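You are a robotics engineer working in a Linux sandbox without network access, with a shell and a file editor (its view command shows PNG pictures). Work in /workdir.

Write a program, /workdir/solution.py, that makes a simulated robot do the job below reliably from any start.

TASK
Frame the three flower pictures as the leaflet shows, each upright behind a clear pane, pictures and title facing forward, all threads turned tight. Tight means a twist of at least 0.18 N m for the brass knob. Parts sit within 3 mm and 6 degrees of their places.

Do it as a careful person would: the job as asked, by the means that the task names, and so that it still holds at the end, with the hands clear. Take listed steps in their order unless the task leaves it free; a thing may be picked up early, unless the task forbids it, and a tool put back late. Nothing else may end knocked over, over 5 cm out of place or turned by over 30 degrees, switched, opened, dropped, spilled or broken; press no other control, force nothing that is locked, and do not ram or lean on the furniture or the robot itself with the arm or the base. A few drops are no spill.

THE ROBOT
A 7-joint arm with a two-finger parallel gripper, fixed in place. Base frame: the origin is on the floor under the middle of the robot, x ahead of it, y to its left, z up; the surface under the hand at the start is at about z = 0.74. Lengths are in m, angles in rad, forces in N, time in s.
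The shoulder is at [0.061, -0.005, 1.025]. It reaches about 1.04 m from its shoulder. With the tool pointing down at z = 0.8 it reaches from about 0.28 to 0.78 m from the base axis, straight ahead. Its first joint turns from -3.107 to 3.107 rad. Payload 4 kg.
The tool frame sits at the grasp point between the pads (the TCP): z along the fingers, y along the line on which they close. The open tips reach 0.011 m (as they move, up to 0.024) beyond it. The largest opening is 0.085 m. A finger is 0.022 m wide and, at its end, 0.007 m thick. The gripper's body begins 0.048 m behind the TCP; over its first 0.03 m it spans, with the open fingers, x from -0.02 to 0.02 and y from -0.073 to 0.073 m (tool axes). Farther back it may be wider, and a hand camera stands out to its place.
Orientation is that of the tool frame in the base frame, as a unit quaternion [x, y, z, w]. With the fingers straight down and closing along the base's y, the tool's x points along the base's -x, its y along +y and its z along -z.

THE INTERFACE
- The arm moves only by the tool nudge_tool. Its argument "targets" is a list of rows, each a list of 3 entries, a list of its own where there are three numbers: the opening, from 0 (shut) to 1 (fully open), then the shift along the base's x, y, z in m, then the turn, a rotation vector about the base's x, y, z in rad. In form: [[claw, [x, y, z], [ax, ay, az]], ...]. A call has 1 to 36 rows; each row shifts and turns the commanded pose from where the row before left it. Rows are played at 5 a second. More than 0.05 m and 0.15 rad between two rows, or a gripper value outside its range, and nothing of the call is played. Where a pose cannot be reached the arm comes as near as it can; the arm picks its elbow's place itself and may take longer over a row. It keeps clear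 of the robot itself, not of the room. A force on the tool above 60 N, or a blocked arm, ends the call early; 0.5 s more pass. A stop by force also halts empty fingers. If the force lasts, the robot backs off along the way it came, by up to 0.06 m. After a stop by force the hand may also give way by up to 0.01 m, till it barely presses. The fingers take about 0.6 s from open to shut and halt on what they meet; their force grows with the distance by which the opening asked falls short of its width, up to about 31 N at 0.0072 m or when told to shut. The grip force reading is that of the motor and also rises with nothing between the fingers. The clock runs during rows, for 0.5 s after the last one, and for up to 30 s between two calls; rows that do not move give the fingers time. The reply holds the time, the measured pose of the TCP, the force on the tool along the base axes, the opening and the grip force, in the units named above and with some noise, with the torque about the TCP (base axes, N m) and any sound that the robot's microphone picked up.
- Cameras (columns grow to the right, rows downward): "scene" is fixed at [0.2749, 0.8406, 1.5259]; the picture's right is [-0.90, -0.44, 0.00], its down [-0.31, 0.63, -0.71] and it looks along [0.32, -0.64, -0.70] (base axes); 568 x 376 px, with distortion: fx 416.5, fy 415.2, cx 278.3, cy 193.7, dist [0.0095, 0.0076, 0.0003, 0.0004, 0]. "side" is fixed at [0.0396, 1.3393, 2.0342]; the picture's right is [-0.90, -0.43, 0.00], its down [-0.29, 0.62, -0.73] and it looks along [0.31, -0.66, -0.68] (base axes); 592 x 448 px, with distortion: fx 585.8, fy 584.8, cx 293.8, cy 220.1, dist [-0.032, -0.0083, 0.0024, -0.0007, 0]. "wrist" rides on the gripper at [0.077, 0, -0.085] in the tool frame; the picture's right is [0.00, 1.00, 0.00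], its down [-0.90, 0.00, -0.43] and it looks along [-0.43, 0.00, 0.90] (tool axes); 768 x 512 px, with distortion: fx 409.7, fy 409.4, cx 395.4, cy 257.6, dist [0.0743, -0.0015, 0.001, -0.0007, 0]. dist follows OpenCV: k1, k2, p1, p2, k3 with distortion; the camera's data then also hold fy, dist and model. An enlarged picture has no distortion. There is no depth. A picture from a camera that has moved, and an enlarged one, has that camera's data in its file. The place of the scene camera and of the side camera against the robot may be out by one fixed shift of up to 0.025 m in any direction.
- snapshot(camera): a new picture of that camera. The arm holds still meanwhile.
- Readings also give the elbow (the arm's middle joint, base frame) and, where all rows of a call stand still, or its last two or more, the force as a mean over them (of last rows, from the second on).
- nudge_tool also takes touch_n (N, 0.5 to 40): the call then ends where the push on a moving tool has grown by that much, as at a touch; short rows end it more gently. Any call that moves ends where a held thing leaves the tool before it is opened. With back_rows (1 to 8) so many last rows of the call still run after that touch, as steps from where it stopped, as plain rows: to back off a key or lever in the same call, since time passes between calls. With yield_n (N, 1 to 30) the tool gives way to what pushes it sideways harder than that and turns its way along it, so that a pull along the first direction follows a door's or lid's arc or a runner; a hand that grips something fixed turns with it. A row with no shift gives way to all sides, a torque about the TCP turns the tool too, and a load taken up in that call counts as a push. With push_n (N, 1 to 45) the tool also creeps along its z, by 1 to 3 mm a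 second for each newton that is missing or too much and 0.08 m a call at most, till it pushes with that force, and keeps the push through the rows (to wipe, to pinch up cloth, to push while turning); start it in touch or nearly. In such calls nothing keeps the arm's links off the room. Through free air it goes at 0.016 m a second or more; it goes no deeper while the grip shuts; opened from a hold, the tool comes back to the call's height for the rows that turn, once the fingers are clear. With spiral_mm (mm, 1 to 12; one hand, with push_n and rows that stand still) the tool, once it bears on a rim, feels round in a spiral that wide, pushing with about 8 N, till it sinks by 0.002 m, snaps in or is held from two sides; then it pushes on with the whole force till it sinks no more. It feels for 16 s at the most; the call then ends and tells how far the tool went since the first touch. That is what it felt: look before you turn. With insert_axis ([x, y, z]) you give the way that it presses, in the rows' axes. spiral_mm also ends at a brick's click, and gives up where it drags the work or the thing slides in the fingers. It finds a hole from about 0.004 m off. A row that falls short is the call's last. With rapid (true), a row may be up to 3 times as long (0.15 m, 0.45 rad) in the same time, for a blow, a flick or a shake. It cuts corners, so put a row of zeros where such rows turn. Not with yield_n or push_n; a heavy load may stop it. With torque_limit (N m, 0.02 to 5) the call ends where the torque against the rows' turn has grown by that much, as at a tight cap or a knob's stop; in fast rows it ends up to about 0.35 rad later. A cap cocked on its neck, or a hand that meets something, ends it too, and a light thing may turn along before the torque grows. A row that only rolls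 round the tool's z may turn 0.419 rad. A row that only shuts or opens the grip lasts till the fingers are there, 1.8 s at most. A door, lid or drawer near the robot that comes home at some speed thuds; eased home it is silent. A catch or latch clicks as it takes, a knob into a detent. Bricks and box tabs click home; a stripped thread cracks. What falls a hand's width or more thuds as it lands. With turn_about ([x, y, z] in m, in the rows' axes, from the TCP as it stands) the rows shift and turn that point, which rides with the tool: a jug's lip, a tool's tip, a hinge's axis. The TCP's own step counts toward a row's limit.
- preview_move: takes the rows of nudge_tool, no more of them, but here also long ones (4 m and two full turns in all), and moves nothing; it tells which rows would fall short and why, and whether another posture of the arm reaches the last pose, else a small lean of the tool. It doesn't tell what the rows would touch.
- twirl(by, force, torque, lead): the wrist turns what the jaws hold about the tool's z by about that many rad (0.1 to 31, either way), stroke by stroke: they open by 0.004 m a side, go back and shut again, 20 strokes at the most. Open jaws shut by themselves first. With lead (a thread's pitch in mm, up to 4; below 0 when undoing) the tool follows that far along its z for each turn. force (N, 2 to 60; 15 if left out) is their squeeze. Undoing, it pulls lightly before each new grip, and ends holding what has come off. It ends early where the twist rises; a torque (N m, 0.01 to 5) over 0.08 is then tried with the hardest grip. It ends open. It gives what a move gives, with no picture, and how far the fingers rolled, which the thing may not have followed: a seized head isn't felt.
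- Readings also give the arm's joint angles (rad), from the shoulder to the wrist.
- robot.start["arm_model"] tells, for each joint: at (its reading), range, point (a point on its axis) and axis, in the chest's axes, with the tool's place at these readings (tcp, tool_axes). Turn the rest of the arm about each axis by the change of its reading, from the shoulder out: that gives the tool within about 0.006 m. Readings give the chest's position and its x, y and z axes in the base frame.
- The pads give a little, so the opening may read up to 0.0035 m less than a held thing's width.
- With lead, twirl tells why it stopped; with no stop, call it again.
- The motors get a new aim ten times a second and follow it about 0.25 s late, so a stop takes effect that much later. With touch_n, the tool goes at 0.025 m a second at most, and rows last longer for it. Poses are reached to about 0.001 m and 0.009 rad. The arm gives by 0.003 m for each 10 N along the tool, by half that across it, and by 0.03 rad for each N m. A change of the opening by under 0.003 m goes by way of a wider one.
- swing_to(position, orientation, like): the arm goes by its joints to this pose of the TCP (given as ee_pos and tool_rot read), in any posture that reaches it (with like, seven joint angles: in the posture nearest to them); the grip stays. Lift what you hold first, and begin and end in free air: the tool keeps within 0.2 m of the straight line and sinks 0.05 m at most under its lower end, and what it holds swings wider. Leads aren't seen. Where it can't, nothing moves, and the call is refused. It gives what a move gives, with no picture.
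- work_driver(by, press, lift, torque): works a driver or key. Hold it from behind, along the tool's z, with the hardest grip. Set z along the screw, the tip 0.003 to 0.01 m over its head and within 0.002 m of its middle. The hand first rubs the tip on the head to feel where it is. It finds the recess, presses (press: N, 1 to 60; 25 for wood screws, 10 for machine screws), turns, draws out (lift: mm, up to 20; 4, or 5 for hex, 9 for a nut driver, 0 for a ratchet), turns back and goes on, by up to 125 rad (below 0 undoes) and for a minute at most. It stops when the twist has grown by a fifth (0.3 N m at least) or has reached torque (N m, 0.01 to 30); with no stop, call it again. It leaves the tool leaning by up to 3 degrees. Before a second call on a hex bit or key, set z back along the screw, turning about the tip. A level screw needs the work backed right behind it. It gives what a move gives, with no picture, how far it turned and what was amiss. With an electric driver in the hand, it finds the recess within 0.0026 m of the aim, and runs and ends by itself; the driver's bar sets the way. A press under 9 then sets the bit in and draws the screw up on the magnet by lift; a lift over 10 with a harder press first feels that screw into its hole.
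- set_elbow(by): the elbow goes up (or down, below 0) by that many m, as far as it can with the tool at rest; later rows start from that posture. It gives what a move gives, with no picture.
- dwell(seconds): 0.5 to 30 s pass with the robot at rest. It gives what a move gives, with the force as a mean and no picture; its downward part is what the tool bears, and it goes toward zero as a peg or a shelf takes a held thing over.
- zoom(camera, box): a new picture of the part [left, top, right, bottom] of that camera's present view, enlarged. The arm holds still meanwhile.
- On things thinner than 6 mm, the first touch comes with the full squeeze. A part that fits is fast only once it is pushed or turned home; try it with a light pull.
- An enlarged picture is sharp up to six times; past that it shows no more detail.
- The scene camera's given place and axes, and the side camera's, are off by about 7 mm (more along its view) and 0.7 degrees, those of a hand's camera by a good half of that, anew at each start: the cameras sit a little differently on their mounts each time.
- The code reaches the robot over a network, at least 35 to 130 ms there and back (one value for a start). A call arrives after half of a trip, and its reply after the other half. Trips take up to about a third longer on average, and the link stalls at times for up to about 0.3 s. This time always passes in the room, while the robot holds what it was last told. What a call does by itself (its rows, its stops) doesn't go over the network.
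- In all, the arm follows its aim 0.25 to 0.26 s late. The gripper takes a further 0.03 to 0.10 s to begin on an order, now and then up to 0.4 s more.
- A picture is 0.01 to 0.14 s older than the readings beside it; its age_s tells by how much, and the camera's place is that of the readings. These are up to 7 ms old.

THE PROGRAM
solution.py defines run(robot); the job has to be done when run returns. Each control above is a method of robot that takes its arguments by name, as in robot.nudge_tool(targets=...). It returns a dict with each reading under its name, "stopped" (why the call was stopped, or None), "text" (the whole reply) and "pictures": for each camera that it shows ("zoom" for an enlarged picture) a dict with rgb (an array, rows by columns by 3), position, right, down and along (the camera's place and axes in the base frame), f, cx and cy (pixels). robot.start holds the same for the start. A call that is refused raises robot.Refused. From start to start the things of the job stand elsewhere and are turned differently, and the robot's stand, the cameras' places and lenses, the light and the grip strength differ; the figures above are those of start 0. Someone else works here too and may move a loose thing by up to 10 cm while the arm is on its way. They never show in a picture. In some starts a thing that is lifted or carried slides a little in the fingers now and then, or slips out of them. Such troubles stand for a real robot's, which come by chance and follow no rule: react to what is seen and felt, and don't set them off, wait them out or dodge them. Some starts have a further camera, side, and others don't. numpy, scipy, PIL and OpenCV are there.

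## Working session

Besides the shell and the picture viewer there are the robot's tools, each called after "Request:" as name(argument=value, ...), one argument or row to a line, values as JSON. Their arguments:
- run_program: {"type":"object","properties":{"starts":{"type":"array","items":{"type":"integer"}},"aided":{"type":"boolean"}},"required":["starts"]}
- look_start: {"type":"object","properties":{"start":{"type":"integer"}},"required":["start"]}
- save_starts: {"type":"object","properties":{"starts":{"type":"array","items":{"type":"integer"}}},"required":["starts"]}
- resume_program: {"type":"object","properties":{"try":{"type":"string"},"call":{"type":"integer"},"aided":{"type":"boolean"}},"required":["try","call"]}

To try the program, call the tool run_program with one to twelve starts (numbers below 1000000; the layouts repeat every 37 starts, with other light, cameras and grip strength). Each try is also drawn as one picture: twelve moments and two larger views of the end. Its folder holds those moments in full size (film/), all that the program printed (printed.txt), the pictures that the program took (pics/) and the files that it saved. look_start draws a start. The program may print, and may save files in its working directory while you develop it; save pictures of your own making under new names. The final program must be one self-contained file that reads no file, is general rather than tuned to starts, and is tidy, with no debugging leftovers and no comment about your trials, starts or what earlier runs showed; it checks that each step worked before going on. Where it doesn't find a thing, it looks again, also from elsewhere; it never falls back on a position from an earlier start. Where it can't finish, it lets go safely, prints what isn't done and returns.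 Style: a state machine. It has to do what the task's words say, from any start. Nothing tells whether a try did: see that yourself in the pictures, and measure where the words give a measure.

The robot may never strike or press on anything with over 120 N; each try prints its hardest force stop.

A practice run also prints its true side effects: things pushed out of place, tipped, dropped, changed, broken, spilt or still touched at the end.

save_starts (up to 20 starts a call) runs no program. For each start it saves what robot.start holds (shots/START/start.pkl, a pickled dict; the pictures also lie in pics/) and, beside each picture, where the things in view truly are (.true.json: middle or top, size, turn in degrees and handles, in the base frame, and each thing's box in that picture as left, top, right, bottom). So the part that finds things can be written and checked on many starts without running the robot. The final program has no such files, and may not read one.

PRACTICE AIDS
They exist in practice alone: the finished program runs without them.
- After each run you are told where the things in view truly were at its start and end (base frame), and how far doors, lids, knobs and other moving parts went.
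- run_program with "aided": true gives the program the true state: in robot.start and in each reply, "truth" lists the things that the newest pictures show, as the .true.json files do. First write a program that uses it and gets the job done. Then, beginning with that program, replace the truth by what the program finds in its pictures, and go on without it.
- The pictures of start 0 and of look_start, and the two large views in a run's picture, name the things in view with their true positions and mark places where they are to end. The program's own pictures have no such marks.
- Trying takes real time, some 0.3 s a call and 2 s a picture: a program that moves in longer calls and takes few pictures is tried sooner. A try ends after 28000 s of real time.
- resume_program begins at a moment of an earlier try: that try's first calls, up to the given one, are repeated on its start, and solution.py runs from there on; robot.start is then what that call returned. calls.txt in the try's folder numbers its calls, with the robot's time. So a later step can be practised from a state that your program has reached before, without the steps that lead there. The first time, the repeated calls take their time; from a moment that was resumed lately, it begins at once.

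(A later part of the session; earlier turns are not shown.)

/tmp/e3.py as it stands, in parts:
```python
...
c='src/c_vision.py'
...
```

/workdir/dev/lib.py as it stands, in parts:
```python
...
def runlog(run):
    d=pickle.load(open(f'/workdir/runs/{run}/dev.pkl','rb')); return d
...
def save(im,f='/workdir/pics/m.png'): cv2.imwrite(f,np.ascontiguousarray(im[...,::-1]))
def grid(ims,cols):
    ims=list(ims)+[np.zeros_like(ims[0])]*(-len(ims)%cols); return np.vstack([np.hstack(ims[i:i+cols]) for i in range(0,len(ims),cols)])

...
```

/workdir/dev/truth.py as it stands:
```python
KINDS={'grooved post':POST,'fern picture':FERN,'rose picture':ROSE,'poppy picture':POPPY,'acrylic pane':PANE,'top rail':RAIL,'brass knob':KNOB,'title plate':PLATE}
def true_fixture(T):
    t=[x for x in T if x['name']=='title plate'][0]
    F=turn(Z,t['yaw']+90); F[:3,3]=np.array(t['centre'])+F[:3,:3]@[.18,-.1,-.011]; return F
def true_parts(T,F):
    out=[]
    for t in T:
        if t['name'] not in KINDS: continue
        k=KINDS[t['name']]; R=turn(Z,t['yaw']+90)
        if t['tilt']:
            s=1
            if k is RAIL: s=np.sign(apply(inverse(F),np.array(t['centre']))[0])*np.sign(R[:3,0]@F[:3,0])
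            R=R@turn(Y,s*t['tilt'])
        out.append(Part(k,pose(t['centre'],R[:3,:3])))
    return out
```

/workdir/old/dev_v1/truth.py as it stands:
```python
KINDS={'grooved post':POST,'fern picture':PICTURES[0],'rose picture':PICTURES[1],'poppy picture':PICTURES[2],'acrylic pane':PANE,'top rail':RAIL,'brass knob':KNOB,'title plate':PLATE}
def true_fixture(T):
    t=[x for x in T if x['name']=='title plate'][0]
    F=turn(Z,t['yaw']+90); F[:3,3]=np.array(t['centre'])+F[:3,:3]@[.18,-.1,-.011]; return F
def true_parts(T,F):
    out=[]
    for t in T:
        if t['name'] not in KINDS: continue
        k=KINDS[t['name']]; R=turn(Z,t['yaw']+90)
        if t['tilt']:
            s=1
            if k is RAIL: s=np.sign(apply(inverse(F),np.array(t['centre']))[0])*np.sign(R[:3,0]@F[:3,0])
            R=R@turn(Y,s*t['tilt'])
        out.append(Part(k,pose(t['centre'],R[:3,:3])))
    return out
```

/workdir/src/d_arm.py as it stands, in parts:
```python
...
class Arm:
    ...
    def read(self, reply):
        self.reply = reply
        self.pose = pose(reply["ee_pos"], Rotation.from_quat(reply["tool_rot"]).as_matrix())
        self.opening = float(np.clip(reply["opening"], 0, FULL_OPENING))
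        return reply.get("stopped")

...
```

Request:
run_program(
  starts=[4,11,12,16,19,17,18,6],
  aided=true,
)

```text
start 4: the program ran to its end; ended at 1166 s after 728 calls; force stops 0; side effects: none; picture: runs/022_start4/film.png
truly, at the start (base frame, m): grooved post middle [0.462, 0.12, 0.766], turned -90.0 degrees; grooved post middle [0.462, 0.065, 0.766], turned -90.0 degrees; grooved post middle [0.462, 0.01, 0.766], turned -90.0 degrees; grooved post middle [0.462, -0.045, 0.766], turned -90.0 degrees; fern picture middle [0.545, 0.665, 0.808], turned -90.0 degrees; acrylic pane middle [0.575, 0.035, 0.808], turned -90.0 degrees; rose picture middle [0.435, 0.595, 0.808], turned -90.0 degrees; acrylic pane middle [0.63, 0.035, 0.808], turned -90.0 degrees; poppy picture middle [0.655, 0.585, 0.808], turned -90.0 degrees; acrylic pane middle [0.685, 0.035, 0.808], turned -90.0 degrees; top rail middle [0.493, 0.468, 0.759], turned -94.0 degrees; title plate middle [0.435, 0.425, 0.763], turned -90.0 degrees; brass knob middle [0.508, 0.198, 0.767], turned -135.0 degrees; brass knob middle [0.707, 0.303, 0.767], turned -150.0 degrees
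truly, at the end (base frame, m): grooved post middle [0.615, 0.374, 0.829], turned -90.0 degrees; grooved post middle [0.615, 0.277, 0.829], turned -89.0 degrees; grooved post middle [0.615, 0.181, 0.829], turned 89.0 degrees; grooved post middle [0.616, 0.47, 0.829], turned -89.0 degrees; fern picture middle [0.623, 0.422, 0.828], turned -91.0 degrees; acrylic pane middle [0.608, 0.229, 0.828], turned -90.0 degrees; rose picture middle [0.622, 0.325, 0.828], turned -90.0 degrees; acrylic pane middle [0.61, 0.422, 0.828], turned -91.0 degrees; poppy picture middle [0.621, 0.229, 0.828], turned -90.0 degrees; acrylic pane middle [0.609, 0.325, 0.828], turned -90.0 degrees; top rail middle [0.615, 0.326, 0.893], turned -91.0 degrees; title plate middle [0.577, 0.325, 0.783], turned -91.0 degrees; brass knob middle [0.616, 0.469, 0.915], turned -180.0 degrees; brass knob middle [0.614, 0.181, 0.915], turned 129.0 degrees; frame foot middle [0.607, 0.325, 0.831], turned -90.0 degrees; framing board middle [0.555, 0.325, 0.753], turned -90.0 degrees
The frame is built.

start 11: the program ran to its end; ended at 1190 s after 633 calls; force stops 0; side effects: none; picture: runs/022_start11/film.png
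truly, at the start (base frame, m): grooved post middle [0.512, 0.07, 0.766], turned -90.0 degrees; grooved post middle [0.512, 0.015, 0.766], turned -90.0 degrees; grooved post middle [0.512, -0.04, 0.766], turned -90.0 degrees; grooved post middle [0.512, -0.095, 0.766], turned -90.0 degrees; fern picture middle [0.595, 0.615, 0.808], turned -90.0 degrees; acrylic pane middle [0.625, -0.015, 0.808], turned -90.0 degrees; rose picture middle [0.485, 0.545, 0.808], turned -90.0 degrees; acrylic pane middle [0.68, -0.015, 0.808], turned -90.0 degrees; poppy picture middle [0.705, 0.535, 0.808], turned -90.0 degrees; acrylic pane middle [0.735, -0.015, 0.808], turned -90.0 degrees; top rail middle [0.734, 0.241, 0.759], turned 90.0 degrees; title plate middle [0.485, 0.375, 0.763], turned -90.0 degrees; brass knob middle [0.516, 0.457, 0.767], turned 84.0 degrees; brass knob middle [0.443, 0.137, 0.767], turned 94.0 degrees
truly, at the end (base frame, m): grooved post middle [0.665, 0.42, 0.829], turned -91.0 degrees; grooved post middle [0.665, 0.131, 0.829], turned -90.0 degrees; grooved post middle [0.664, 0.228, 0.829], turned -90.0 degrees; grooved post middle [0.665, 0.324, 0.829], turned -89.0 degrees; fern picture middle [0.672, 0.372, 0.828], turned -90.0 degrees; acrylic pane middle [0.658, 0.18, 0.828], turned -90.0 degrees; rose picture middle [0.671, 0.276, 0.828], turned -91.0 degrees; acrylic pane middle [0.659, 0.275, 0.828], turned -90.0 degrees; poppy picture middle [0.671, 0.179, 0.828], turned -90.0 degrees; acrylic pane middle [0.658, 0.372, 0.828], turned -90.0 degrees; top rail middle [0.664, 0.276, 0.893], turned 90.0 degrees; title plate middle [0.627, 0.276, 0.783], turned -90.0 degrees; brass knob middle [0.665, 0.131, 0.915], turned -24.0 degrees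; brass knob middle [0.665, 0.419, 0.915], turned 21.0 degrees; frame foot middle [0.657, 0.275, 0.831], turned -90.0 degrees; framing board middle [0.605, 0.275, 0.753], turned -90.0 degrees
The frame is built.

start 12: the program ran to its end; ended at 1362 s after 569 calls; force stops 0; side effects: none; picture: runs/022_start12/film.png
truly, at the start (base frame, m): grooved post middle [0.512, 0.02, 0.766], turned -90.0 degrees; grooved post middle [0.512, -0.035, 0.766], turned -90.0 degrees; grooved post middle [0.512, -0.09, 0.766], turned -90.0 degrees; grooved post middle [0.512, -0.145, 0.766], turned -90.0 degrees; fern picture middle [0.595, 0.565, 0.808], turned -90.0 degrees; acrylic pane middle [0.625, -0.065, 0.808], turned -90.0 degrees; rose picture middle [0.485, 0.495, 0.808], turned -90.0 degrees; acrylic pane middle [0.68, -0.065, 0.808], turned -90.0 degrees; poppy picture middle [0.705, 0.485, 0.808], turned -90.0 degrees; acrylic pane middle [0.735, -0.065, 0.808], turned -90.0 degrees; top rail middle [0.769, 0.455, 0.759], turned 93.0 degrees; title plate middle [0.485, 0.325, 0.763], turned -90.0 degrees; brass knob middle [0.425, 0.535, 0.755], turned -45.0 degrees; brass knob middle [0.414, -0.148, 0.755], turned 176.0 degrees; framing board middle [0.605, 0.225, 0.753], turned -90.0 degrees; frame foot middle [0.657, 0.225, 0.831], turned -90.0 degrees
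truly, at the end (base frame, m): grooved post middle [0.665, 0.177, 0.829], turned -90.0 degrees; grooved post middle [0.665, 0.081, 0.829], turned -90.0 degrees; grooved post middle [0.665, 0.274, 0.829], turned -90.0 degrees; grooved post middle [0.665, 0.37, 0.829], turned -88.0 degrees; fern picture middle [0.672, 0.322, 0.828], turned -90.0 degrees; acrylic pane middle [0.625, -0.065, 0.808], turned -90.0 degrees; rose picture middle [0.671, 0.226, 0.828], turned -89.0 degrees; acrylic pane middle [0.68, -0.065, 0.808], turned -90.0 degrees; poppy picture middle [0.682, 0.134, 0.834], turned -90.0 degrees; acrylic pane middle [0.735, -0.065, 0.808], turned -90.0 degrees; top rail middle [0.541, 0.216, 0.759], turned -90.0 degrees; title plate middle [0.485, 0.325, 0.763], turned -90.0 degrees; brass knob middle [0.425, 0.535, 0.755], turned -45.0 degrees; brass knob middle [0.414, -0.148, 0.755], turned 176.0 degrees; frame foot middle [0.657, 0.225, 0.831], turned -90.0 degrees; framing board middle [0.605, 0.225, 0.753], turned -90.0 degrees
Stopped: there is no way to take the poppy picture. Not done: poppy picture, pane, pane, pane, top rail, knob, knob, title plate

start 16: the program ran to its end; ended at 965 s after 474 calls; force stops 0; side effects: none; picture: runs/022_start16/film.png
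truly, at the start (base frame, m): grooved post middle [0.412, 0.07, 0.766], turned -90.0 degrees; grooved post middle [0.412, 0.015, 0.766], turned -90.0 degrees; grooved post middle [0.412, -0.04, 0.766], turned -90.0 degrees; grooved post middle [0.412, -0.095, 0.766], turned -90.0 degrees; fern picture middle [0.495, 0.615, 0.808], turned -90.0 degrees; acrylic pane middle [0.525, -0.015, 0.808], turned -90.0 degrees; rose picture middle [0.385, 0.545, 0.808], turned -90.0 degrees; acrylic pane middle [0.58, -0.015, 0.808], turned -90.0 degrees; poppy picture middle [0.605, 0.535, 0.808], turned -90.0 degrees; acrylic pane middle [0.635, -0.015, 0.808], turned -90.0 degrees; top rail middle [0.685, 0.301, 0.755], turned -89.0 degrees; title plate middle [0.385, 0.375, 0.763], turned -90.0 degrees; brass knob middle [0.481, 0.32, 0.767], turned -158.0 degrees; brass knob middle [0.39, 0.301, 0.767], turned 32.0 degrees; framing board middle [0.505, 0.275, 0.753], turned -90.0 degrees; frame foot middle [0.557, 0.275, 0.831], turned -90.0 degrees
truly, at the end (base frame, m): grooved post middle [0.562, 0.418, 0.829], turned -90.0 degrees; grooved post middle [0.564, 0.227, 0.829], turned 91.0 degrees; grooved post middle [0.565, 0.131, 0.829], turned -90.0 degrees; grooved post middle [0.563, 0.323, 0.829], turned -90.0 degrees; fern picture middle [0.569, 0.371, 0.828], turned -89.0 degrees; acrylic pane middle [0.558, 0.179, 0.828], turned -90.0 degrees; rose picture middle [0.57, 0.275, 0.828], turned -90.0 degrees; acrylic pane middle [0.556, 0.371, 0.828], turned -90.0 degrees; poppy picture middle [0.571, 0.179, 0.828], turned -90.0 degrees; acrylic pane middle [0.557, 0.275, 0.828], turned -89.0 degrees; top rail middle [0.421, 0.308, 0.774], turned 111.0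 degrees; title plate middle [0.386, 0.375, 0.763], turned -90.0 degrees; brass knob middle [0.481, 0.32, 0.767], turned -158.0 degrees; brass knob middle [0.371, 0.297, 0.764], turned 62.0 degrees
Stopped: not found: top rail. Not done: top rail, knob, knob, title plate

start 19: the program ran to its end; ended at 1232 s after 699 calls; force stops 0; side effects: none; picture: runs/022_start19/film.png
truly, at the start (base frame, m): grooved post middle [0.412, 0.12, 0.766], turned -90.0 degrees; grooved post middle [0.412, 0.065, 0.766], turned -90.0 degrees; grooved post middle [0.412, 0.01, 0.766], turned -90.0 degrees; grooved post middle [0.412, -0.045, 0.766], turned -90.0 degrees; fern picture middle [0.495, 0.665, 0.808], turned -90.0 degrees; acrylic pane middle [0.525, 0.035, 0.808], turned -90.0 degrees; rose picture middle [0.385, 0.595, 0.808], turned -90.0 degrees; acrylic pane middle [0.58, 0.035, 0.808], turned -90.0 degrees; poppy picture middle [0.605, 0.585, 0.808], turned -90.0 degrees; acrylic pane middle [0.635, 0.035, 0.808], turned -90.0 degrees; top rail middle [0.316, 0.468, 0.747], turned -89.0 degrees; title plate middle [0.385, 0.425, 0.763], turned -90.0 degrees; brass knob middle [0.653, 0.257, 0.767], turned -30.0 degrees; brass knob middle [0.408, 0.199, 0.767], turned -53.0 degrees; framing board middle [0.505, 0.325, 0.753], turned -90.0 degrees
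truly, at the end (base frame, m): grooved post middle [0.565, 0.47, 0.829], turned -91.0 degrees; grooved post middle [0.565, 0.278, 0.829], turned -90.0 degrees; grooved post middle [0.564, 0.181, 0.829], turned -91.0 degrees; grooved post middle [0.565, 0.374, 0.829], turned -90.0 degrees; fern picture middle [0.572, 0.422, 0.828], turned -90.0 degrees; acrylic pane middle [0.558, 0.422, 0.828], turned -90.0 degrees; rose picture middle [0.571, 0.326, 0.828], turned -90.0 degrees; acrylic pane middle [0.558, 0.326, 0.828], turned -90.0 degrees; poppy picture middle [0.571, 0.229, 0.828], turned -90.0 degrees; acrylic pane middle [0.558, 0.23, 0.828], turned -90.0 degrees; top rail middle [0.565, 0.326, 0.893], turned -91.0 degrees; title plate middle [0.527, 0.326, 0.783], turned -90.0 degrees; brass knob middle [0.564, 0.182, 0.915], turned -108.0 degrees; brass knob middle [0.565, 0.47, 0.915], turned -100.0 degrees; frame foot middle [0.557, 0.326, 0.831], turned -90.0 degrees; framing board middle [0.505, 0.325, 0.753], turned -90.0 degrees
The frame is built.

start 17: the program ran to its end; ended at 1059 s after 579 calls; force stops 0; side effects: none; picture: runs/022_start17/film.png
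truly, at the start (base frame, m): grooved post middle [0.412, 0.07, 0.766], turned -90.0 degrees; grooved post middle [0.412, 0.015, 0.766], turned -90.0 degrees; grooved post middle [0.412, -0.04, 0.766], turned -90.0 degrees; grooved post middle [0.412, -0.095, 0.766], turned -90.0 degrees; fern picture middle [0.495, 0.615, 0.808], turned -90.0 degrees; acrylic pane middle [0.525, -0.015, 0.808], turned -90.0 degrees; rose picture middle [0.385, 0.545, 0.808], turned -90.0 degrees; acrylic pane middle [0.58, -0.015, 0.808], turned -90.0 degrees; poppy picture middle [0.605, 0.535, 0.808], turned -90.0 degrees; acrylic pane middle [0.635, -0.015, 0.808], turned -90.0 degrees; top rail middle [0.46, 0.275, 0.759], turned -90.0 degrees; title plate middle [0.385, 0.375, 0.763], turned -90.0 degrees; brass knob middle [0.358, 0.168, 0.767], turned -87.0 degrees; brass knob middle [0.315, 0.052, 0.755], turned 122.0 degrees
truly, at the end (base frame, m): grooved post middle [0.565, 0.323, 0.829], turned -90.0 degrees; grooved post middle [0.565, 0.131, 0.829], turned -91.0 degrees; grooved post middle [0.565, 0.227, 0.829], turned 90.0 degrees; grooved post middle [0.565, 0.419, 0.829], turned -88.0 degrees; fern picture middle [0.571, 0.371, 0.828], turned -90.0 degrees; acrylic pane middle [0.559, 0.276, 0.828], turned -90.0 degrees; rose picture middle [0.571, 0.275, 0.828], turned -90.0 degrees; acrylic pane middle [0.559, 0.371, 0.828], turned -90.0 degrees; poppy picture middle [0.571, 0.179, 0.828], turned -90.0 degrees; acrylic pane middle [0.559, 0.179, 0.828], turned -90.0 degrees; top rail middle [0.565, 0.275, 0.893], turned -90.0 degrees; title plate middle [0.527, 0.275, 0.783], turned -90.0 degrees; brass knob middle [0.565, 0.419, 0.915], turned 168.0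 degrees; brass knob middle [0.565, 0.131, 0.915], turned 77.0 degrees; frame foot middle [0.557, 0.275, 0.831], turned -90.0 degrees; framing board middle [0.505, 0.275, 0.753], turned -90.0 degrees
The frame is built.

start 18: the program ran to its end; ended at 1232 s after 657 calls; force stops 0; side effects: none; picture: runs/022_start18/film.png
truly, at the start (base frame, m): grooved post middle [0.412, 0.02, 0.766], turned -90.0 degrees; grooved post middle [0.412, -0.035, 0.766], turned -90.0 degrees; grooved post middle [0.412, -0.09, 0.766], turned -90.0 degrees; grooved post middle [0.412, -0.145, 0.766], turned -90.0 degrees; fern picture middle [0.495, 0.565, 0.808], turned -90.0 degrees; acrylic pane middle [0.525, -0.065, 0.808], turned -90.0 degrees; rose picture middle [0.385, 0.495, 0.808], turned -90.0 degrees; acrylic pane middle [0.58, -0.065, 0.808], turned -90.0 degrees; poppy picture middle [0.605, 0.485, 0.808], turned -90.0 degrees; acrylic pane middle [0.635, -0.065, 0.808], turned -90.0 degrees; top rail middle [0.443, 0.38, 0.759], turned -94.0 degrees; title plate middle [0.385, 0.325, 0.763], turned -90.0 degrees; brass knob middle [0.441, 0.177, 0.767], turned -48.0 degrees; brass knob middle [0.652, 0.009, 0.767], turned 30.0 degrees
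truly, at the end (base frame, m): grooved post middle [0.565, 0.369, 0.829], turned -90.0 degrees; grooved post middle [0.565, 0.273, 0.829], turned -91.0 degrees; grooved post middle [0.565, 0.177, 0.829], turned 91.0 degrees; grooved post middle [0.565, 0.08, 0.829], turned 90.0 degrees; fern picture middle [0.572, 0.321, 0.828], turned -90.0 degrees; acrylic pane middle [0.558, 0.128, 0.828], turned -90.0 degrees; rose picture middle [0.571, 0.224, 0.828], turned -90.0 degrees; acrylic pane middle [0.558, 0.225, 0.828], turned -90.0 degrees; poppy picture middle [0.571, 0.129, 0.828], turned -90.0 degrees; acrylic pane middle [0.559, 0.321, 0.828], turned -90.0 degrees; top rail middle [0.565, 0.226, 0.893], turned 90.0 degrees; title plate middle [0.527, 0.225, 0.783], turned -90.0 degrees; brass knob middle [0.565, 0.369, 0.915], turned -128.0 degrees; brass knob middle [0.564, 0.081, 0.915], turned -23.0 degrees; frame foot middle [0.557, 0.225, 0.831], turned -90.0 degrees; framing board middle [0.505, 0.225, 0.753], turned -90.0 degrees
The frame is built.

start 6: the program ran to its end; ended at 1457 s after 766 calls; force stops 0; side effects: none; picture: runs/022_start6/film.png
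truly, at the start (base frame, m): grooved post middle [0.412, 0.07, 0.766], turned -90.0 degrees; grooved post middle [0.412, 0.015, 0.766], turned -90.0 degrees; grooved post middle [0.412, -0.04, 0.766], turned -90.0 degrees; grooved post middle [0.412, -0.095, 0.766], turned -90.0 degrees; fern picture middle [0.495, 0.615, 0.808], turned -90.0 degrees; acrylic pane middle [0.525, -0.015, 0.808], turned -90.0 degrees; rose picture middle [0.385, 0.545, 0.808], turned -90.0 degrees; acrylic pane middle [0.58, -0.015, 0.808], turned -90.0 degrees; poppy picture middle [0.605, 0.535, 0.808], turned -90.0 degrees; acrylic pane middle [0.635, -0.015, 0.808], turned -90.0 degrees; top rail middle [0.46, 0.275, 0.759], turned -90.0 degrees; title plate middle [0.385, 0.375, 0.763], turned -90.0 degrees; brass knob middle [0.689, 0.092, 0.755], turned 20.0 degrees; brass knob middle [0.312, 0.284, 0.755], turned -66.0 degrees; framing board middle [0.505, 0.275, 0.753], turned -90.0 degrees; frame foot middle [0.557, 0.275, 0.831], turned -90.0 degrees
truly, at the end (base frame, m): grooved post middle [0.566, 0.419, 0.829], turned -89.0 degrees; grooved post middle [0.566, 0.323, 0.829], turned -91.0 degrees; grooved post middle [0.565, 0.227, 0.829], turned 90.0 degrees; grooved post middle [0.565, 0.131, 0.829], turned -89.0 degrees; fern picture middle [0.572, 0.371, 0.828], turned -90.0 degrees; acrylic pane middle [0.559, 0.276, 0.828], turned -90.0 degrees; rose picture middle [0.572, 0.275, 0.828], turned -90.0 degrees; acrylic pane middle [0.56, 0.372, 0.828], turned -90.0 degrees; poppy picture middle [0.571, 0.179, 0.828], turned -90.0 degrees; acrylic pane middle [0.559, 0.178, 0.828], turned -91.0 degrees; top rail middle [0.565, 0.275, 0.893], turned -91.0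 degrees; title plate middle [0.527, 0.276, 0.783], turned -90.0 degrees; brass knob middle [0.564, 0.131, 0.915], turned -30.0 degrees; brass knob middle [0.566, 0.419, 0.915], turned -25.0 degrees; frame foot middle [0.557, 0.275, 0.831], turned -90.0 degrees; framing board middle [0.505, 0.275, 0.753], turned -90.0 degrees
The frame is built.
```

```bash
cd /workdir; for s in 4 11 12 16 19 17 18 6; do echo "== $s: $(grep '== ' runs/022_start$s/notes.txt | tail -1)"; grep -E "SETBACK" runs/022_start$s/notes.txt | cut -c1-110 | head -14; grep -E " firm " runs/022_start$s/notes.txt | sed -E 's/.*\] ([0-9.]+) \[ *[-0-9].*\[.*\[.*/\1/' | cut -c1-30| tr '\n' ' '; echo; done
```

```text
== 4: #722 t1148 == inspect real 1915 cpu 101 mem 218
0.215 0.215 0.195 0.230 0.171 0.201 0.236 0.220 0.197 0.223 
== 11: #627 t1178 == inspect real 1720 cpu 116 mem 218
#51 t132 SETBACK in grasp the fingers missed the top rail
#71 t174 SETBACK in grasp the fingers missed the top rail
#91 t211 SETBACK in grasp the fingers missed the top rail
#110 t251 SETBACK in grasp the fingers missed the top rail
#129 t290 SETBACK in grasp the fingers missed the top rail
0.296 0.324 0.303 
== 12: #568 t1362 == give_up real 1743 cpu 351 mem 269
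#77 t207 SETBACK in approach the post is not where it was
#192 t449 SETBACK in approach the post is not where it was
#204 t470 SETBACK in grasp the fingers missed the post
#286 t609 SETBACK in approach the rose picture is not where it was
#319 t664 SETBACK in carry the arm was stopped in row 23: the held thing left the tool; the commanded pose is 
#336 t697 SETBACK in choose there is no way to take the poppy picture
#352 t744 SETBACK in choose there is no way to take the poppy picture
#368 t795 SETBACK in choose there is no way to take the poppy picture
#386 t847 SETBACK in choose there is no way to take the poppy picture
#402 t891 SETBACK in choose there is no way to take the poppy picture
#418 t941 SETBACK in choose there is no way to take the poppy picture
#436 t994 SETBACK in choose there is no way to take the poppy picture
#452 t1038 SETBACK in choose there is no way to take the poppy picture
#468 t1087 SETBACK in choose there is no way to take the poppy picture

== 16: #471 t965 == give_up real 1285 cpu 171 mem 321
#236 t474 SETBACK in verify the rose picture is not where it was put
#261 t529 SETBACK in approach the poppy picture is not where it was
#303 t609 SETBACK in approach the pane is not where it was
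#394 t786 SETBACK in carry the arm was stopped in row 10: the held thing left the tool; the commanded pose is 

== 19: #693 t1224 == inspect real 1807 cpu 100 mem 218
#299 t599 SETBACK in grasp the fingers missed the top rail
#318 t630 SETBACK in grasp the fingers missed the top rail
#338 t662 SETBACK in grasp the fingers missed the top rail
#358 t703 SETBACK in carry the arm was stopped in row 32: the held thing left the tool; the commanded pose is 
0.236 0.245 0.258 0.270 0.248 0.257 
== 17: #571 t1052 == inspect real 1596 cpu 104 mem 241
#141 t311 SETBACK in approach the post is not where it was
0.314 0.300 
== 18: #649 t1224 == inspect real 1832 cpu 135 mem 256
#42 t114 SETBACK in carry the arm was stopped in row 30: the held thing left the tool; the commanded pose is n
#108 t254 SETBACK in carry the arm was stopped in row 7: the held thing left the tool; the commanded pose is n
#247 t517 SETBACK in carry the arm was stopped in row 8: the held thing left the tool; the commanded pose is n
0.314 0.330 
== 6: #760 t1450 == inspect real 2011 cpu 187 mem 218
#52 t159 SETBACK in carry the arm was stopped in row 10: the held thing left the tool; the commanded pose is n
#118 t314 SETBACK in grasp the fingers missed the post
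#139 t364 SETBACK in grasp the fingers missed the post
#147 t377 SETBACK in choose there is no way to take the post
#164 t429 SETBACK in grasp the post slipped out of the fingers
#227 t554 SETBACK in grasp the fingers missed the post
#720 t1392 SETBACK in align the title plate has slid too far in the fingers
0.266 0.308 0.285 0.302 
```

```bash
cd /workdir && grep -E "firm|pull|down|back" runs/022_start4/notes.txt | cut -c1-260 | sed -E 's/  +/ /g' | tail -32; cat t29.py
```

```text
#481 t833 back [-0.099 0.282 0.961] [-0.201 -0.209 0.072] 1.405
#483 t838 down 3.805 3.811 4.852 [-0.321 -0.037 0.365] [2.7, -2.8, 0.5] [-0.06, 0.02, 0.02] 0.026 6.200 None
#486 t845 back [ 0.476 -1.142 0.665] [-0.231 -0.372 0.166] 1.361
#488 t850 down 3.763 3.760 4.253 [-0.397 0.74 0.779] [0.8, 0.1, -2.1] [0.02, 0.03, -0.05] 0.027 5.400 None
#491 t857 back [-0.097 0.44 0.079] [ 0.636 -0.331 -0.12 ] 1.372
#493 t862 down 3.772 3.778 3.652 [-0.347 0.289 -0.027] [-1.1, -1.8, 0.0] [-0.07, 0.02, 0.0] 0.026 6.000 None
#496 t867 back [-0.347 0.389 -0.127] [-0.23 -0.443 0.281] 1.370
#498 t872 down 3.770 3.776 3.051 [0.028 0.317 0.385] [1.4, -2.5, 0.8] [-0.05, 0.05, -0.01] 0.026 5.800 None
#501 t878 back [ 0.126 -0.585 0.285] [-0.638 -0.056 -0.02 ] 1.395
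#503 t883 down 3.803 3.798 2.446 [-0.098 0.19 0.877] [-0.5, -0.3, -0.4] [0.0, 0.06, 0.03] 0.026 4.500 None
#506 t888 back [0.003 0.191 0.877] [ 0.203 -0.154 0.578] 1.365
#508 t893 down 3.765 3.764 1.847 [-0.022 -0.684 0.979] [1.2, -1.1, 0.3] [-0.04, -0.04, -0.03] 0.026 5.800 None
#511 t898 back [ 0.102 -1.159 0.479] [-0.025 -0.287 0.781] 1.377
#513 t903 down 3.777 3.781 1.246 [0.125 0.362 0.18 ] [-0.6, 0.3, -0.5] [0.01, 0.05, -0.04] 0.026 3.900 None
#516 t909 back [-0.6 1.187 0.177] [ 0.332 -0.197 -0.123] 1.393
#518 t914 down 3.793 3.795 0.642 [ 0.033 -1.123 1.172] [0.9, 0.0, 0.5] [0.02, 0.02, -0.04] 0.026 5.900 None
#521 t920 back [ 0.757 -0.301 1.075] [-0.534 -0.32 -0.228] 1.405
#523 t925 down 3.805 3.804 0.036 [-0.176 -1.24 -0.334] [0.1, 1.0, 2.1] [0.0, -0.01, 0.01] 0.026 6.100 None
#526 t931 back [0.324 0.06 0.566] [-0.377 -0.014 0.165] 1.396
#528 t937 down 3.796 3.796 -0.568 [0.131 0.318 0.427] [-0.1, -1.2, 1.2] [0.03, 0.03, 0.0] 0.026 5.100 None
#531 t941 back [0.232 0.419 1.427] [-0.539 -0.321 -0.374] -0.740
#549 t956 firm [0.143 0.153 0.104 0.112 0.152 0.171 0.191 0.143 0.162 0.162 0.141 0.192 0.173 0.14 0.131 0.17 ] 0.171 [-0.364 0.614 -0.271] [0.7, -0.8, -0.3] [0.09, 0.02, 0.17] 0.026
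#554 t961 back [-0.35 -0.257 -0.773] [-0.25 -0.257 0.327] -0.740
#572 t978 firm [0.201 0.19 0.209 0.18 0.149 0.099 0.13 0.109 0.14 0.181 0.14 0.201 0.18 0.223 0.182 0.092] 0.201 [0.785 0.431 0.929] [-0.7, -3.0, -0.9] [-0.09, -0.04, 0.09] 0.026
#577 t983 back [0.885 0.334 0.629] [-0.515 0.234 0.729] -0.747
#595 t998 firm [0.161 0.162 0.254 0.263 0.191 0.183 0.121 0.103 0.144 0.164 0.183 0.184 0.223 0.172 0.153 0.183] 0.236 [0.251 0.545 1.727] [-1.4, -3.3, 0.5] [0.02, -0.07, 0.18] 0.026
#600 t1003 back [-0.474 0.386 0.524] [ 0.526 -0.614 0.324] -0.740
#618 t1018 firm [0.082 0.133 0.101 0.212 0.182 0.144 0.193 0.151 0.221 0.092 0.213 0.204 0.213 0.243 0.173 0.202] 0.220 [0.422 0.38 1.43 ] [-0.8, -1.3, 0.8] [0.06, -0.05, 0.2] 0.026
#623 t1023 back [ 0.465 -0.306 -0.675] [ 0.565 -0.306 0.525] -0.744
#641 t1039 firm [0.171 0.102 0.141 0.179 0.201 0.211 0.131 0.18 0.162 0.08 0.123 0.133 0.18 0.231 0.173 0.173] 0.197 [0.351 0.144 1.627] [-2.1, -1.8, -2.1] [0.02, 0.03, 0.17] 0.026
#646 t1045 back [-0.108 -0.733 0.128] [0.092 0.667 0.228] -0.745
#664 t1060 firm [0.179 0.128 0.09 0.14 0.2 0.199 0.241 0.19 0.192 0.121 0.113 0.143 0.15 0.241 0.234 0.193] 0.223 [-0.385 0.917 -0.169] [-1.8, -2.1, 1.2] [0.01, -0.05, 0.19] 0.026
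exec(open('dev/lib.py').read())
for run in sys.argv[1:]:
    d=runlog(run); prev=None; py=None; rows=[]; lastn=None
    def flush():
        global rows
        if rows:
            print(run,'#',rows[0][0],'g',rows[0][5]); 
            print('  knob',' '.join(f'{r[2]:5.0f}' for r in rows)); print('  twst',' '.join(f'{r[3]:5.2f}' for r in rows)); print('  open',' '.join(f'{r[4]:5.1f}' for r in rows)); print('  phas',' '.join(f'{r[6]:5.0f}' for r in rows))
        rows=[]
    for n,name,kw,r in d['log']:
        if 'ee_pos' not in r: continue
        t=tool_of(r); hp=apply(t,Thread.HEAD)
        ks=[x for x in r.get('truth') or [] if 'knob' in x['name'] and np.linalg.norm(np.array(x['centre'])-hp)<.02]
        if 'turn_about' in kw and ks:
            lever=t[:3,:3]@Thread.HEAD; yaw=np.degrees(np.arctan2(t[1,1],t[0,1]))
            rows.append((n,0,ks[0]['yaw'],r['torque'][2]-np.cross(lever,r['wrist_force'])[2],r['opening']*1e3,r['grasp_force'],(yaw-ks[0]['yaw'])%30))
        else: flush()
    flush()
```

```bash
cd /workdir && python t29.py 022_start4 022_start19 022_start17 022_start6 | grep -v open | cut -c1-130; cat runs/022_start4/printed.txt | tail -5; ls runs/022_start4
```

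```text
022_start4 # 361 g 0.0
  knob  -159
  twst -0.04
  phas    28
022_start4 # 363 g 22.1
  knob  -161  -164  -166  -167  -169  -170  -171  -172  -173  -173  -173  -173  -173  -173  -173  -174
  twst  0.11  0.11  0.14  0.18  0.21  0.18  0.25  0.19  0.16  0.16  0.18  0.12  0.15  0.12  0.14  0.17
  phas    28    28    28    27    26    26    24    23    22    19    17    15    12    10     8     6
022_start4 # 380 g 0.0
  knob  -174
  twst -0.00
  phas    24
022_start4 # 384 g 0.0
  knob  -174
  twst -0.01
  phas    13
022_start4 # 386 g 21.8
  knob  -174  -174  -174  -174  -175  -175  -175  -175  -175  -175  -175  -176  -176  -176  -176  -176
  twst  0.26  0.18  0.21  0.16  0.09  0.16  0.16  0.18  0.17  0.20  0.23  0.16  0.09  0.06  0.18  0.18
  phas    11     8     6     4     2     0    28    26    23    21    19    17    15    13    11     8
022_start4 # 403 g 0.0
  knob  -176
  twst  0.00
  phas    26
022_start4 # 407 g 0.0
  knob  -176
  twst  0.01
  phas    15
022_start4 # 409 g 21.9
  knob  -176  -176  -177  -177  -177  -177  -177  -177  -177  -177  -177  -178  -178  -178  -178  -178
  twst  0.25  0.19  0.14  0.12  0.13  0.06  0.11  0.16  0.15  0.22  0.20  0.11  0.10  0.14  0.14  0.14
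  phas    13    10     9     7     5     2    30    27    25    23    21    19    17    15    12    10
022_start4 # 426 g 0.0
  knob  -178
  twst  0.01
  phas    28
022_start4 # 430 g 0.1
  knob  -178
  twst  0.02
  phas    17
022_start4 # 432 g 21.8
  knob  -178  -178  -178  -179  -179  -179  -179  -179  -179  -179  -179  -179  -179  -180  -180  -180
  twst  0.19  0.19  0.25  0.12  0.19  0.18  0.04  0.13  0.13  0.15  0.28  0.19  0.22  0.11  0.11  0.14
  phas    15    13    10     9     6     4     2    29    27    25    23    21    18    17    14    12
022_start4 # 449 g 0.1
  knob  -180
  twst -0.01
  phas     0
022_start4 # 532 g 0.1
  knob   151
  twst -0.02
  phas    17
022_start4 # 534 g 21.5
  knob   149   147   146   146   146   145   145   144   143   141   140   140   140   140   139   139
  twst  0.14  0.15  0.10  0.11  0.15  0.17  0.19  0.14  0.16  0.16  0.14  0.19  0.17  0.14  0.13  0.17
  phas    17    17    16    13    11    10     7     6     5     5     3     1    29    26    25    23
022_start4 # 551 g 0.0
  knob   139
  twst  0.00
  phas    11
022_start4 # 555 g 0.1
  knob   139
  twst  0.02
  phas    29
022_start4 # 557 g 21.8
  knob   139   139   139   138   138   138   138   138   138   138   137   137   137   137   136   136
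  twst  0.20  0.19  0.21  0.18  0.15  0.10  0.13  0.11  0.14  0.18  0.14  0.20  0.18  0.22  0.18  0.09
  phas    27    25    23    21    19    16    14    12    10     8     6     4     2    29    28    26
022_start4 # 574 g 0.1
  knob   136
  twst -0.02
  phas    14
022_start4 # 578 g 0.1
  knob   136
  twst -0.00
  phas     2
022_start4 # 580 g 21.8
  knob   136   136   136   136   136   135   135   135   135   135   135   135   135   134   134   134
  twst  0.16  0.16  0.25  0.26  0.19  0.18  0.12  0.10  0.14  0.16  0.18  0.18  0.22  0.17  0.15  0.18
  phas     0    28    26    23    21    20    17    15    13    10     8     6     4     2     0    28
022_start4 # 597 g 0.1
  knob   134
  twst  0.02
  phas    16
022_start4 # 601 g 0.0
  knob   134
  twst  0.04
  phas     4
022_start4 # 603 g 22.1
  knob   134   134   134   134   134   133   133   133   133   133   133   133   133   132   132   132
  twst  0.08  0.13  0.10  0.21  0.18  0.14  0.19  0.15  0.22  0.09  0.21  0.20  0.21  0.24  0.17  0.20
  phas     2    30    28    26    23    22    19    17    15    13    10     8     6     5     2    30
022_start4 # 620 g 0.1
  knob   132
  twst  0.00
  phas    18
022_start4 # 624 g 0.1
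  knob   132
  twst -0.02
  phas     6
022_start4 # 626 g 22.0
  knob   132   132   132   132   132   132   131   131   131   131   131   131   131   131   131   130
  twst  0.17  0.10  0.14  0.18  0.20  0.21  0.13  0.18  0.16  0.08  0.12  0.13  0.18  0.23  0.17  0.17
  phas     4     2    30    27    25    23    21    19    17    14    12    10     7     5     3     2
022_start4 # 643 g 0.1
  knob   130
  twst -0.01
  phas    20
022_start4 # 647 g 0.1
  knob   130
  twst  0.01
  phas     8
022_start4 # 649 g 21.4
  knob   130   130   130   130   130   130   130   130   130   130   130   129   129   129   129   129
  twst  0.18  0.13  0.09  0.14  0.20  0.20  0.24  0.19  0.19  0.12  0.11  0.14  0.15  0.24  0.23  0.19
  phas     6     4     2    29    27    25    23    20    18    16    13    12    10     7     5     3
022_start4 # 666 g 0.1
  knob   129
  twst -0.06
  phas    21
022_start19 # 455 g 0.2
  knob   -77
  twst -0.03
  phas     5
022_start19 # 457 g 20.9
  knob   -79   -81   -84   -86   -87   -89   -90   -91   -92   -93   -93   -94   -94   -94   -94   -94
  twst  0.14  0.13  0.13  0.17  0.14  0.21  0.24  0.26  0.20  0.22  0.26  0.20  0.21  0.19  0.15  0.18
  phas     5     5     5     5     4     4     2     1    30    29    26    25    23    20    18    16
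022_start19 # 474 g 0.0
  knob   -94
  twst -0.01
  phas     4
022_start19 # 478 g 0.1
  knob   -94
  twst -0.02
  phas    22
022_start19 # 480 g 20.4
  knob   -94   -95   -95   -95   -95   -96   -96   -96   -96   -96   -96   -97   -97   -97   -97   -97
  twst  0.19  0.25  0.23  0.24  0.21  0.06  0.18  0.12  0.22  0.22  0.24  0.26  0.25  0.23  0.09  0.17
  phas    20    19    17    14    12    10     8     6     4     1    29    28    26    23    21    19
022_start19 # 497 g 0.1
  knob   -97
  twst  0.01
  phas     7
022_start19 # 501 g 0.1
  knob   -97
  twst  0.01
  phas    25
022_start19 # 503 g 20.9
  knob   -97   -98   -98   -98   -98   -98   -98   -98   -99   -99   -99   -99   -99  -100  -100  -100
  twst  0.18  0.24  0.27  0.26  0.16  0.25  0.14  0.18  0.12  0.13  0.14  0.27  0.21  0.24  0.20  0.21
  phas    23    22    19    17    15    13    10     8     7     4     2    30    28    26    24    22
022_start19 # 520 g 0.0
  knob  -100
  twst  0.03
  phas    10
022_start19 # 606 g 0.1
  knob   -95
  twst  0.01
  phas    24
022_start19 # 608 g 20.8
  knob   -96   -96   -97   -99  -100  -101  -101  -102  -102  -102  -102  -102  -102  -103  -103  -103
  twst  0.23  0.21  0.20  0.28  0.27  0.26  0.24  0.20  0.24  0.15  0.21  0.17  0.26  0.20  0.21  0.20
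  phas    23    21    19    19    18    17    14    13    11     8     6     4     2     0    28    25
022_start19 # 625 g 0.1
  knob  -103
  twst -0.04
  phas    14
022_start19 # 629 g 0.1
  knob  -103
  twst  0.02
  phas     2
022_start19 # 631 g 21.0
  knob  -103  -104  -104  -104  -104  -104  -104  -105  -105  -105  -105  -105  -105  -105  -106  -106
  twst  0.17  0.15  0.19  0.17  0.20  0.17  0.21  0.24  0.22  0.22  0.21  0.14  0.19  0.23  0.24  0.27
  phas     0    29    26    24    22    20    17    16    14    11     9     7     4     2     1    29
022_start19 # 648 g 0.1
  knob  -106
  twst -0.04
  phas    16
022_start19 # 652 g 0.1
  knob  -106
  twst  0.03
  phas     5
022_start19 # 654 g 20.6
  knob  -106  -106  -106  -106  -107  -107  -107  -107  -107  -107  -107  -108  -108  -108  -108  -108
  twst  0.22  0.19  0.23  0.14  0.16  0.21  0.20  0.25  0.28  0.24  0.23  0.19  0.16  0.15  0.21  0.22
  phas     3     1    29    26    25    23    20    18    16    14    11    10     8     5     3     1
022_start19 # 671 g 0.0
  knob  -108
  twst  0.03
  phas    18
022_start17 # 436 g 0.1
  knob  -178
  twst  0.02
  phas    16
022_start17 # 438 g 33.3
  knob  -179   179   176   174   172   171   170   169   168   168
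  twst  0.14  0.20  0.18  0.26  0.25  0.28  0.25  0.29  0.32  0.33
  phas    15    15    16    15    15    14    13    11    10     8
022_start17 # 449 g 0.0
  knob   168
  twst -0.00
  phas    11
022_start17 # 530 g 0.0
  knob   107
  twst -0.02
  phas     1
022_start17 # 532 g 34.0
  knob   104   102   100    98    96    93    91    89    87    85    82    80    79    78
  twst  0.11  0.08  0.10  0.14  0.15  0.11  0.16  0.15  0.23  0.29  0.24  0.24  0.28  0.38
  phas     2     2     2     1     1     2     2     1     1     1     2     2     0    29
022_start17 # 547 g 0.0
  knob    77
  twst  0.01
  phas    13
022_start6 # 534 g 0.1
  knob    -7
  twst  0.03
  phas    25
022_start6 # 536 g 26.8
  knob    -9   -11   -13   -14   -15   -17   -18   -19   -20   -21   -21   -21   -21   -21   -22   -22
  twst  0.14  0.21  0.16  0.22  0.22  0.22  0.31  0.25  0.24  0.30  0.21  0.17  0.19  0.15  0.19  0.25
  phas    25    24    24    23    21    21    20    19    18    16    14    11     9     7     6     4
022_start6 # 553 g 0.1
  knob   -22
  twst -0.01
  phas    21
022_start6 # 557 g 0.0
  knob   -22
  twst -0.01
  phas    10
022_start6 # 559 g 26.3
  knob   -22   -23   -23   -23   -23   -23   -24   -24   -24   -25   -25   -25   -25
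  twst  0.31  0.25  0.33  0.17  0.19  0.25  0.15  0.19  0.27  0.24  0.27  0.34  0.31
  phas     8     7     5     2     0    28    26    24    22    21    19    16    14
022_start6 # 573 g 0.1
  knob   -25
  twst  0.01
  phas    25
022_start6 # 661 g 0.1
  knob    -9
  twst  0.00
  phas    28
022_start6 # 663 g 27.3
  knob   -10   -13   -15   -17   -19   -21   -23   -24   -24   -25   -25   -25   -26   -27   -27   -28
  twst  0.12  0.10  0.09  0.17  0.19  0.25  0.24  0.24  0.25  0.19  0.20  0.30  0.26  0.29  0.30  0.25
  phas    27    27    27    27    26    26    26    25    22    21    19    16    15    14    12    10
022_start6 # 680 g 0.1
  knob   -28
  twst -0.01
  phas    28
022_start6 # 684 g 0.0
  knob   -28
  twst -0.03
  phas    17
022_start6 # 686 g 26.9
  knob   -28   -28   -28   -28   -29   -29   -29   -29
  twst  0.19  0.24  0.23  0.15  0.22  0.24  0.33  0.33
  phas    14    12    10     7     6     4     2    30
022_start6 # 695 g 0.2
  knob   -30
  twst  0.01
  phas     0
The frame is built.
calls.txt
dev.pkl
film
film.png
notes.txt
pics
printed.txt
solution.py
```

View /workdir/runs/022_start16/film.png

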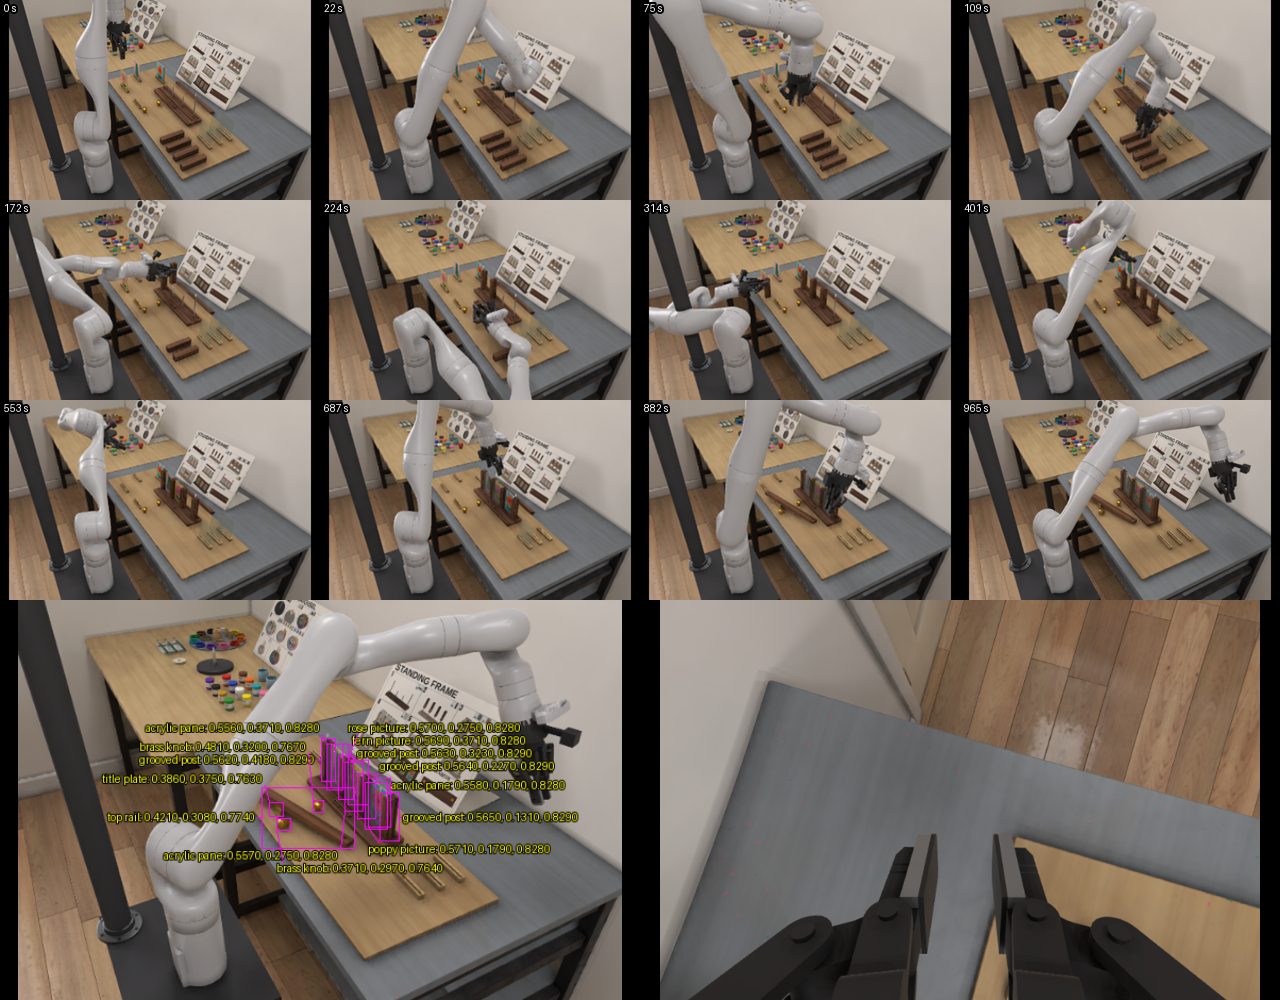

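```bash
cd /workdir && grep -l crack runs/*/notes.txt; awk '{n=substr($1,2)+0} n>=372' runs/022_start16/notes.txt | cut -c1-170 | sed -E 's/  +/ /g' | head -60
```

```text
#373 t731 held 1 0.826 end [-0.1 -0.1 -0.5 | -1 -0 0] 0.081
#375 t734 over [ 0.4 -0. 119. ] [-2. 5. 1.] [-0.1, -0.1, -0.1] [0.02, 0.0, 0.02]
#376 t736 lower 0.106 False [ -0.7 -0.4 106.1] [-2. 7. 1.] [0.0, 0.3, -0.3] [0.0, 0.01, -0.01]
#377 t739 lower 0.044 False [ 0.3 0.1 42.8] [-4. 10. -1.] [-1.2, 0.6, -0.1] [0.05, 0.05, -0.04]
#380 t742 put 0.813 [0.0 -0.0 0.1 | -0 -8 -2] foot 0.737 [-0.2 -0.0 -0.0 | 0 0 1] 0.000
#380 t742 == choose real 1008 cpu 127 mem 217
#380 t742 plan top rail [0.12 0.026 0.003] to [-0.202 -0.222 0.007] tilt inf cost 11.293 fall 0.000 0.006
#383 t752 seen 0.709 [0.6 0.4 0.0 | -0 0 -1]
#387 t758 at grasp False [0.2 -0.2 1.2 | -1 2 -1] [0.9, 0.9, 0.3]
#389 t760 gripped 0.033 25.200 [0.3 -0.2 0.9 | -4 2 -1] [0.3, -0.4, 1.0]
#390 t762 == carry real 1036 cpu 130 mem 217
#394 t786 SOUND heard: thud
#394 t786 SETBACK in carry the arm was stopped in row 10: the held thing left the tool; the commanded pose is now the measured one
#395 t786 == recover real 1070 cpu 132 mem 217
#395 t786 == choose real 1070 cpu 132 mem 217
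#395 t786 == search real 1070 cpu 132 mem 217
#395 t786 not found: top rail
#401 t797 == search real 1083 cpu 134 mem 217
#401 t797 fronts []
#401 t797 not found: top rail
#407 t809 == search real 1098 cpu 136 mem 217
#407 t809 fronts []
#407 t809 not found: top rail
#413 t819 == search real 1111 cpu 138 mem 217
#413 t819 fronts []
#413 t819 not found: top rail
#420 t839 == search real 1131 cpu 141 mem 219
#420 t839 fronts []
#420 t839 not found: top rail
#428 t862 == search real 1155 cpu 145 mem 231
#428 t862 fronts []
#428 t862 not found: top rail
#435 t882 == search real 1177 cpu 148 mem 242
#435 t882 fronts []
#435 t882 not found: top rail
#441 t895 == search real 1194 cpu 152 mem 253
#441 t895 fronts []
#441 t895 not found: top rail
#447 t908 == search real 1210 cpu 155 mem 264
#447 t908 fronts []
#447 t908 not found: top rail
#453 t922 == search real 1226 cpu 158 mem 276
#453 t922 fronts []
#453 t922 not found: top rail
#459 t935 == search real 1243 cpu 161 mem 287
#459 t935 fronts []
#459 t935 not found: top rail
#465 t948 == search real 1262 cpu 165 mem 299
#465 t948 fronts []
#465 t948 not found: top rail
#471 t965 == search real 1283 cpu 169 mem 310
#471 t965 fronts []
#471 t965 not found: top rail
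#471 t965 == give_up real 1285 cpu 171 mem 321
```

```bash
cd /workdir && ls runs/022_start16/film; python - <<'EOF'
exec(open('dev/lib.py').read())
import glob
fs=sorted(glob.glob('runs/022_start16/film/*'))
ims=[cv2.imread(f)[...,::-1] for f in fs]; print([i.shape for i in ims][:3])
a=[cv2.resize(ims[i],(640,400)) for i in (4,5,6,10)]
save(grid(a,2))
for s in (4,11,12,16,19,17,18,6):
    d=runlog(f'022_start{s}'); E=np.array([c[3]['elbow'] for c in d['log'] if 'elbow' in c[3]]); J=np.array([c[3]['joint angles'] for c in d['log'] if 'elbow' in c[3]])
    print(s,E.min(0),E.max(0),np.abs(J).max(0).round(1))
EOF
```

```text
00_0s.png
01_22s.png
02_75s.png
03_109s.png
04_172s.png
05_224s.png
06_314s.png
07_401s.png
08_553s.png
09_687s.png
10_882s.png
11_965s.png
[(400, 640, 3), (400, 640, 3), (400, 640, 3)]
4 [-0.043 -0.386  1.071] [0.41  0.42  1.437] [1.9 1.4 1.6 2.4 2.6 1.6 3.1]
11 [-0.143 -0.323  0.934] [0.461 0.418 1.448] [2.4 1.8 1.9 2.3 2.2 1.7 2.4]
12 [-0.212 -0.408  0.867] [0.467 0.414 1.444] [2.3 2.  1.8 2.2 1.4 1.9 2.7]
16 [-0.251 -0.398  0.897] [0.475 0.413 1.447] [2.5 1.9 1.9 2.4 2.1 1.7 2.6]
19 [-0.221 -0.106  0.862] [0.434 0.408 1.447] [2.4 1.9 2.  2.3 2.4 1.6 2.9]
17 [-0.111 -0.423  1.015] [0.407 0.409 1.448] [2.1 1.6 1.7 2.3 2.2 1.8 2.8]
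18 [-0.222 -0.42   0.895] [0.409 0.409 1.444] [2.4 1.9 1.7 2.4 2.3 1.8 2.4]
6 [-0.245 -0.411  0.898] [0.413 0.412 1.448] [2.5 1.9 1.7 2.4 2.2 1.7 2.8]
```

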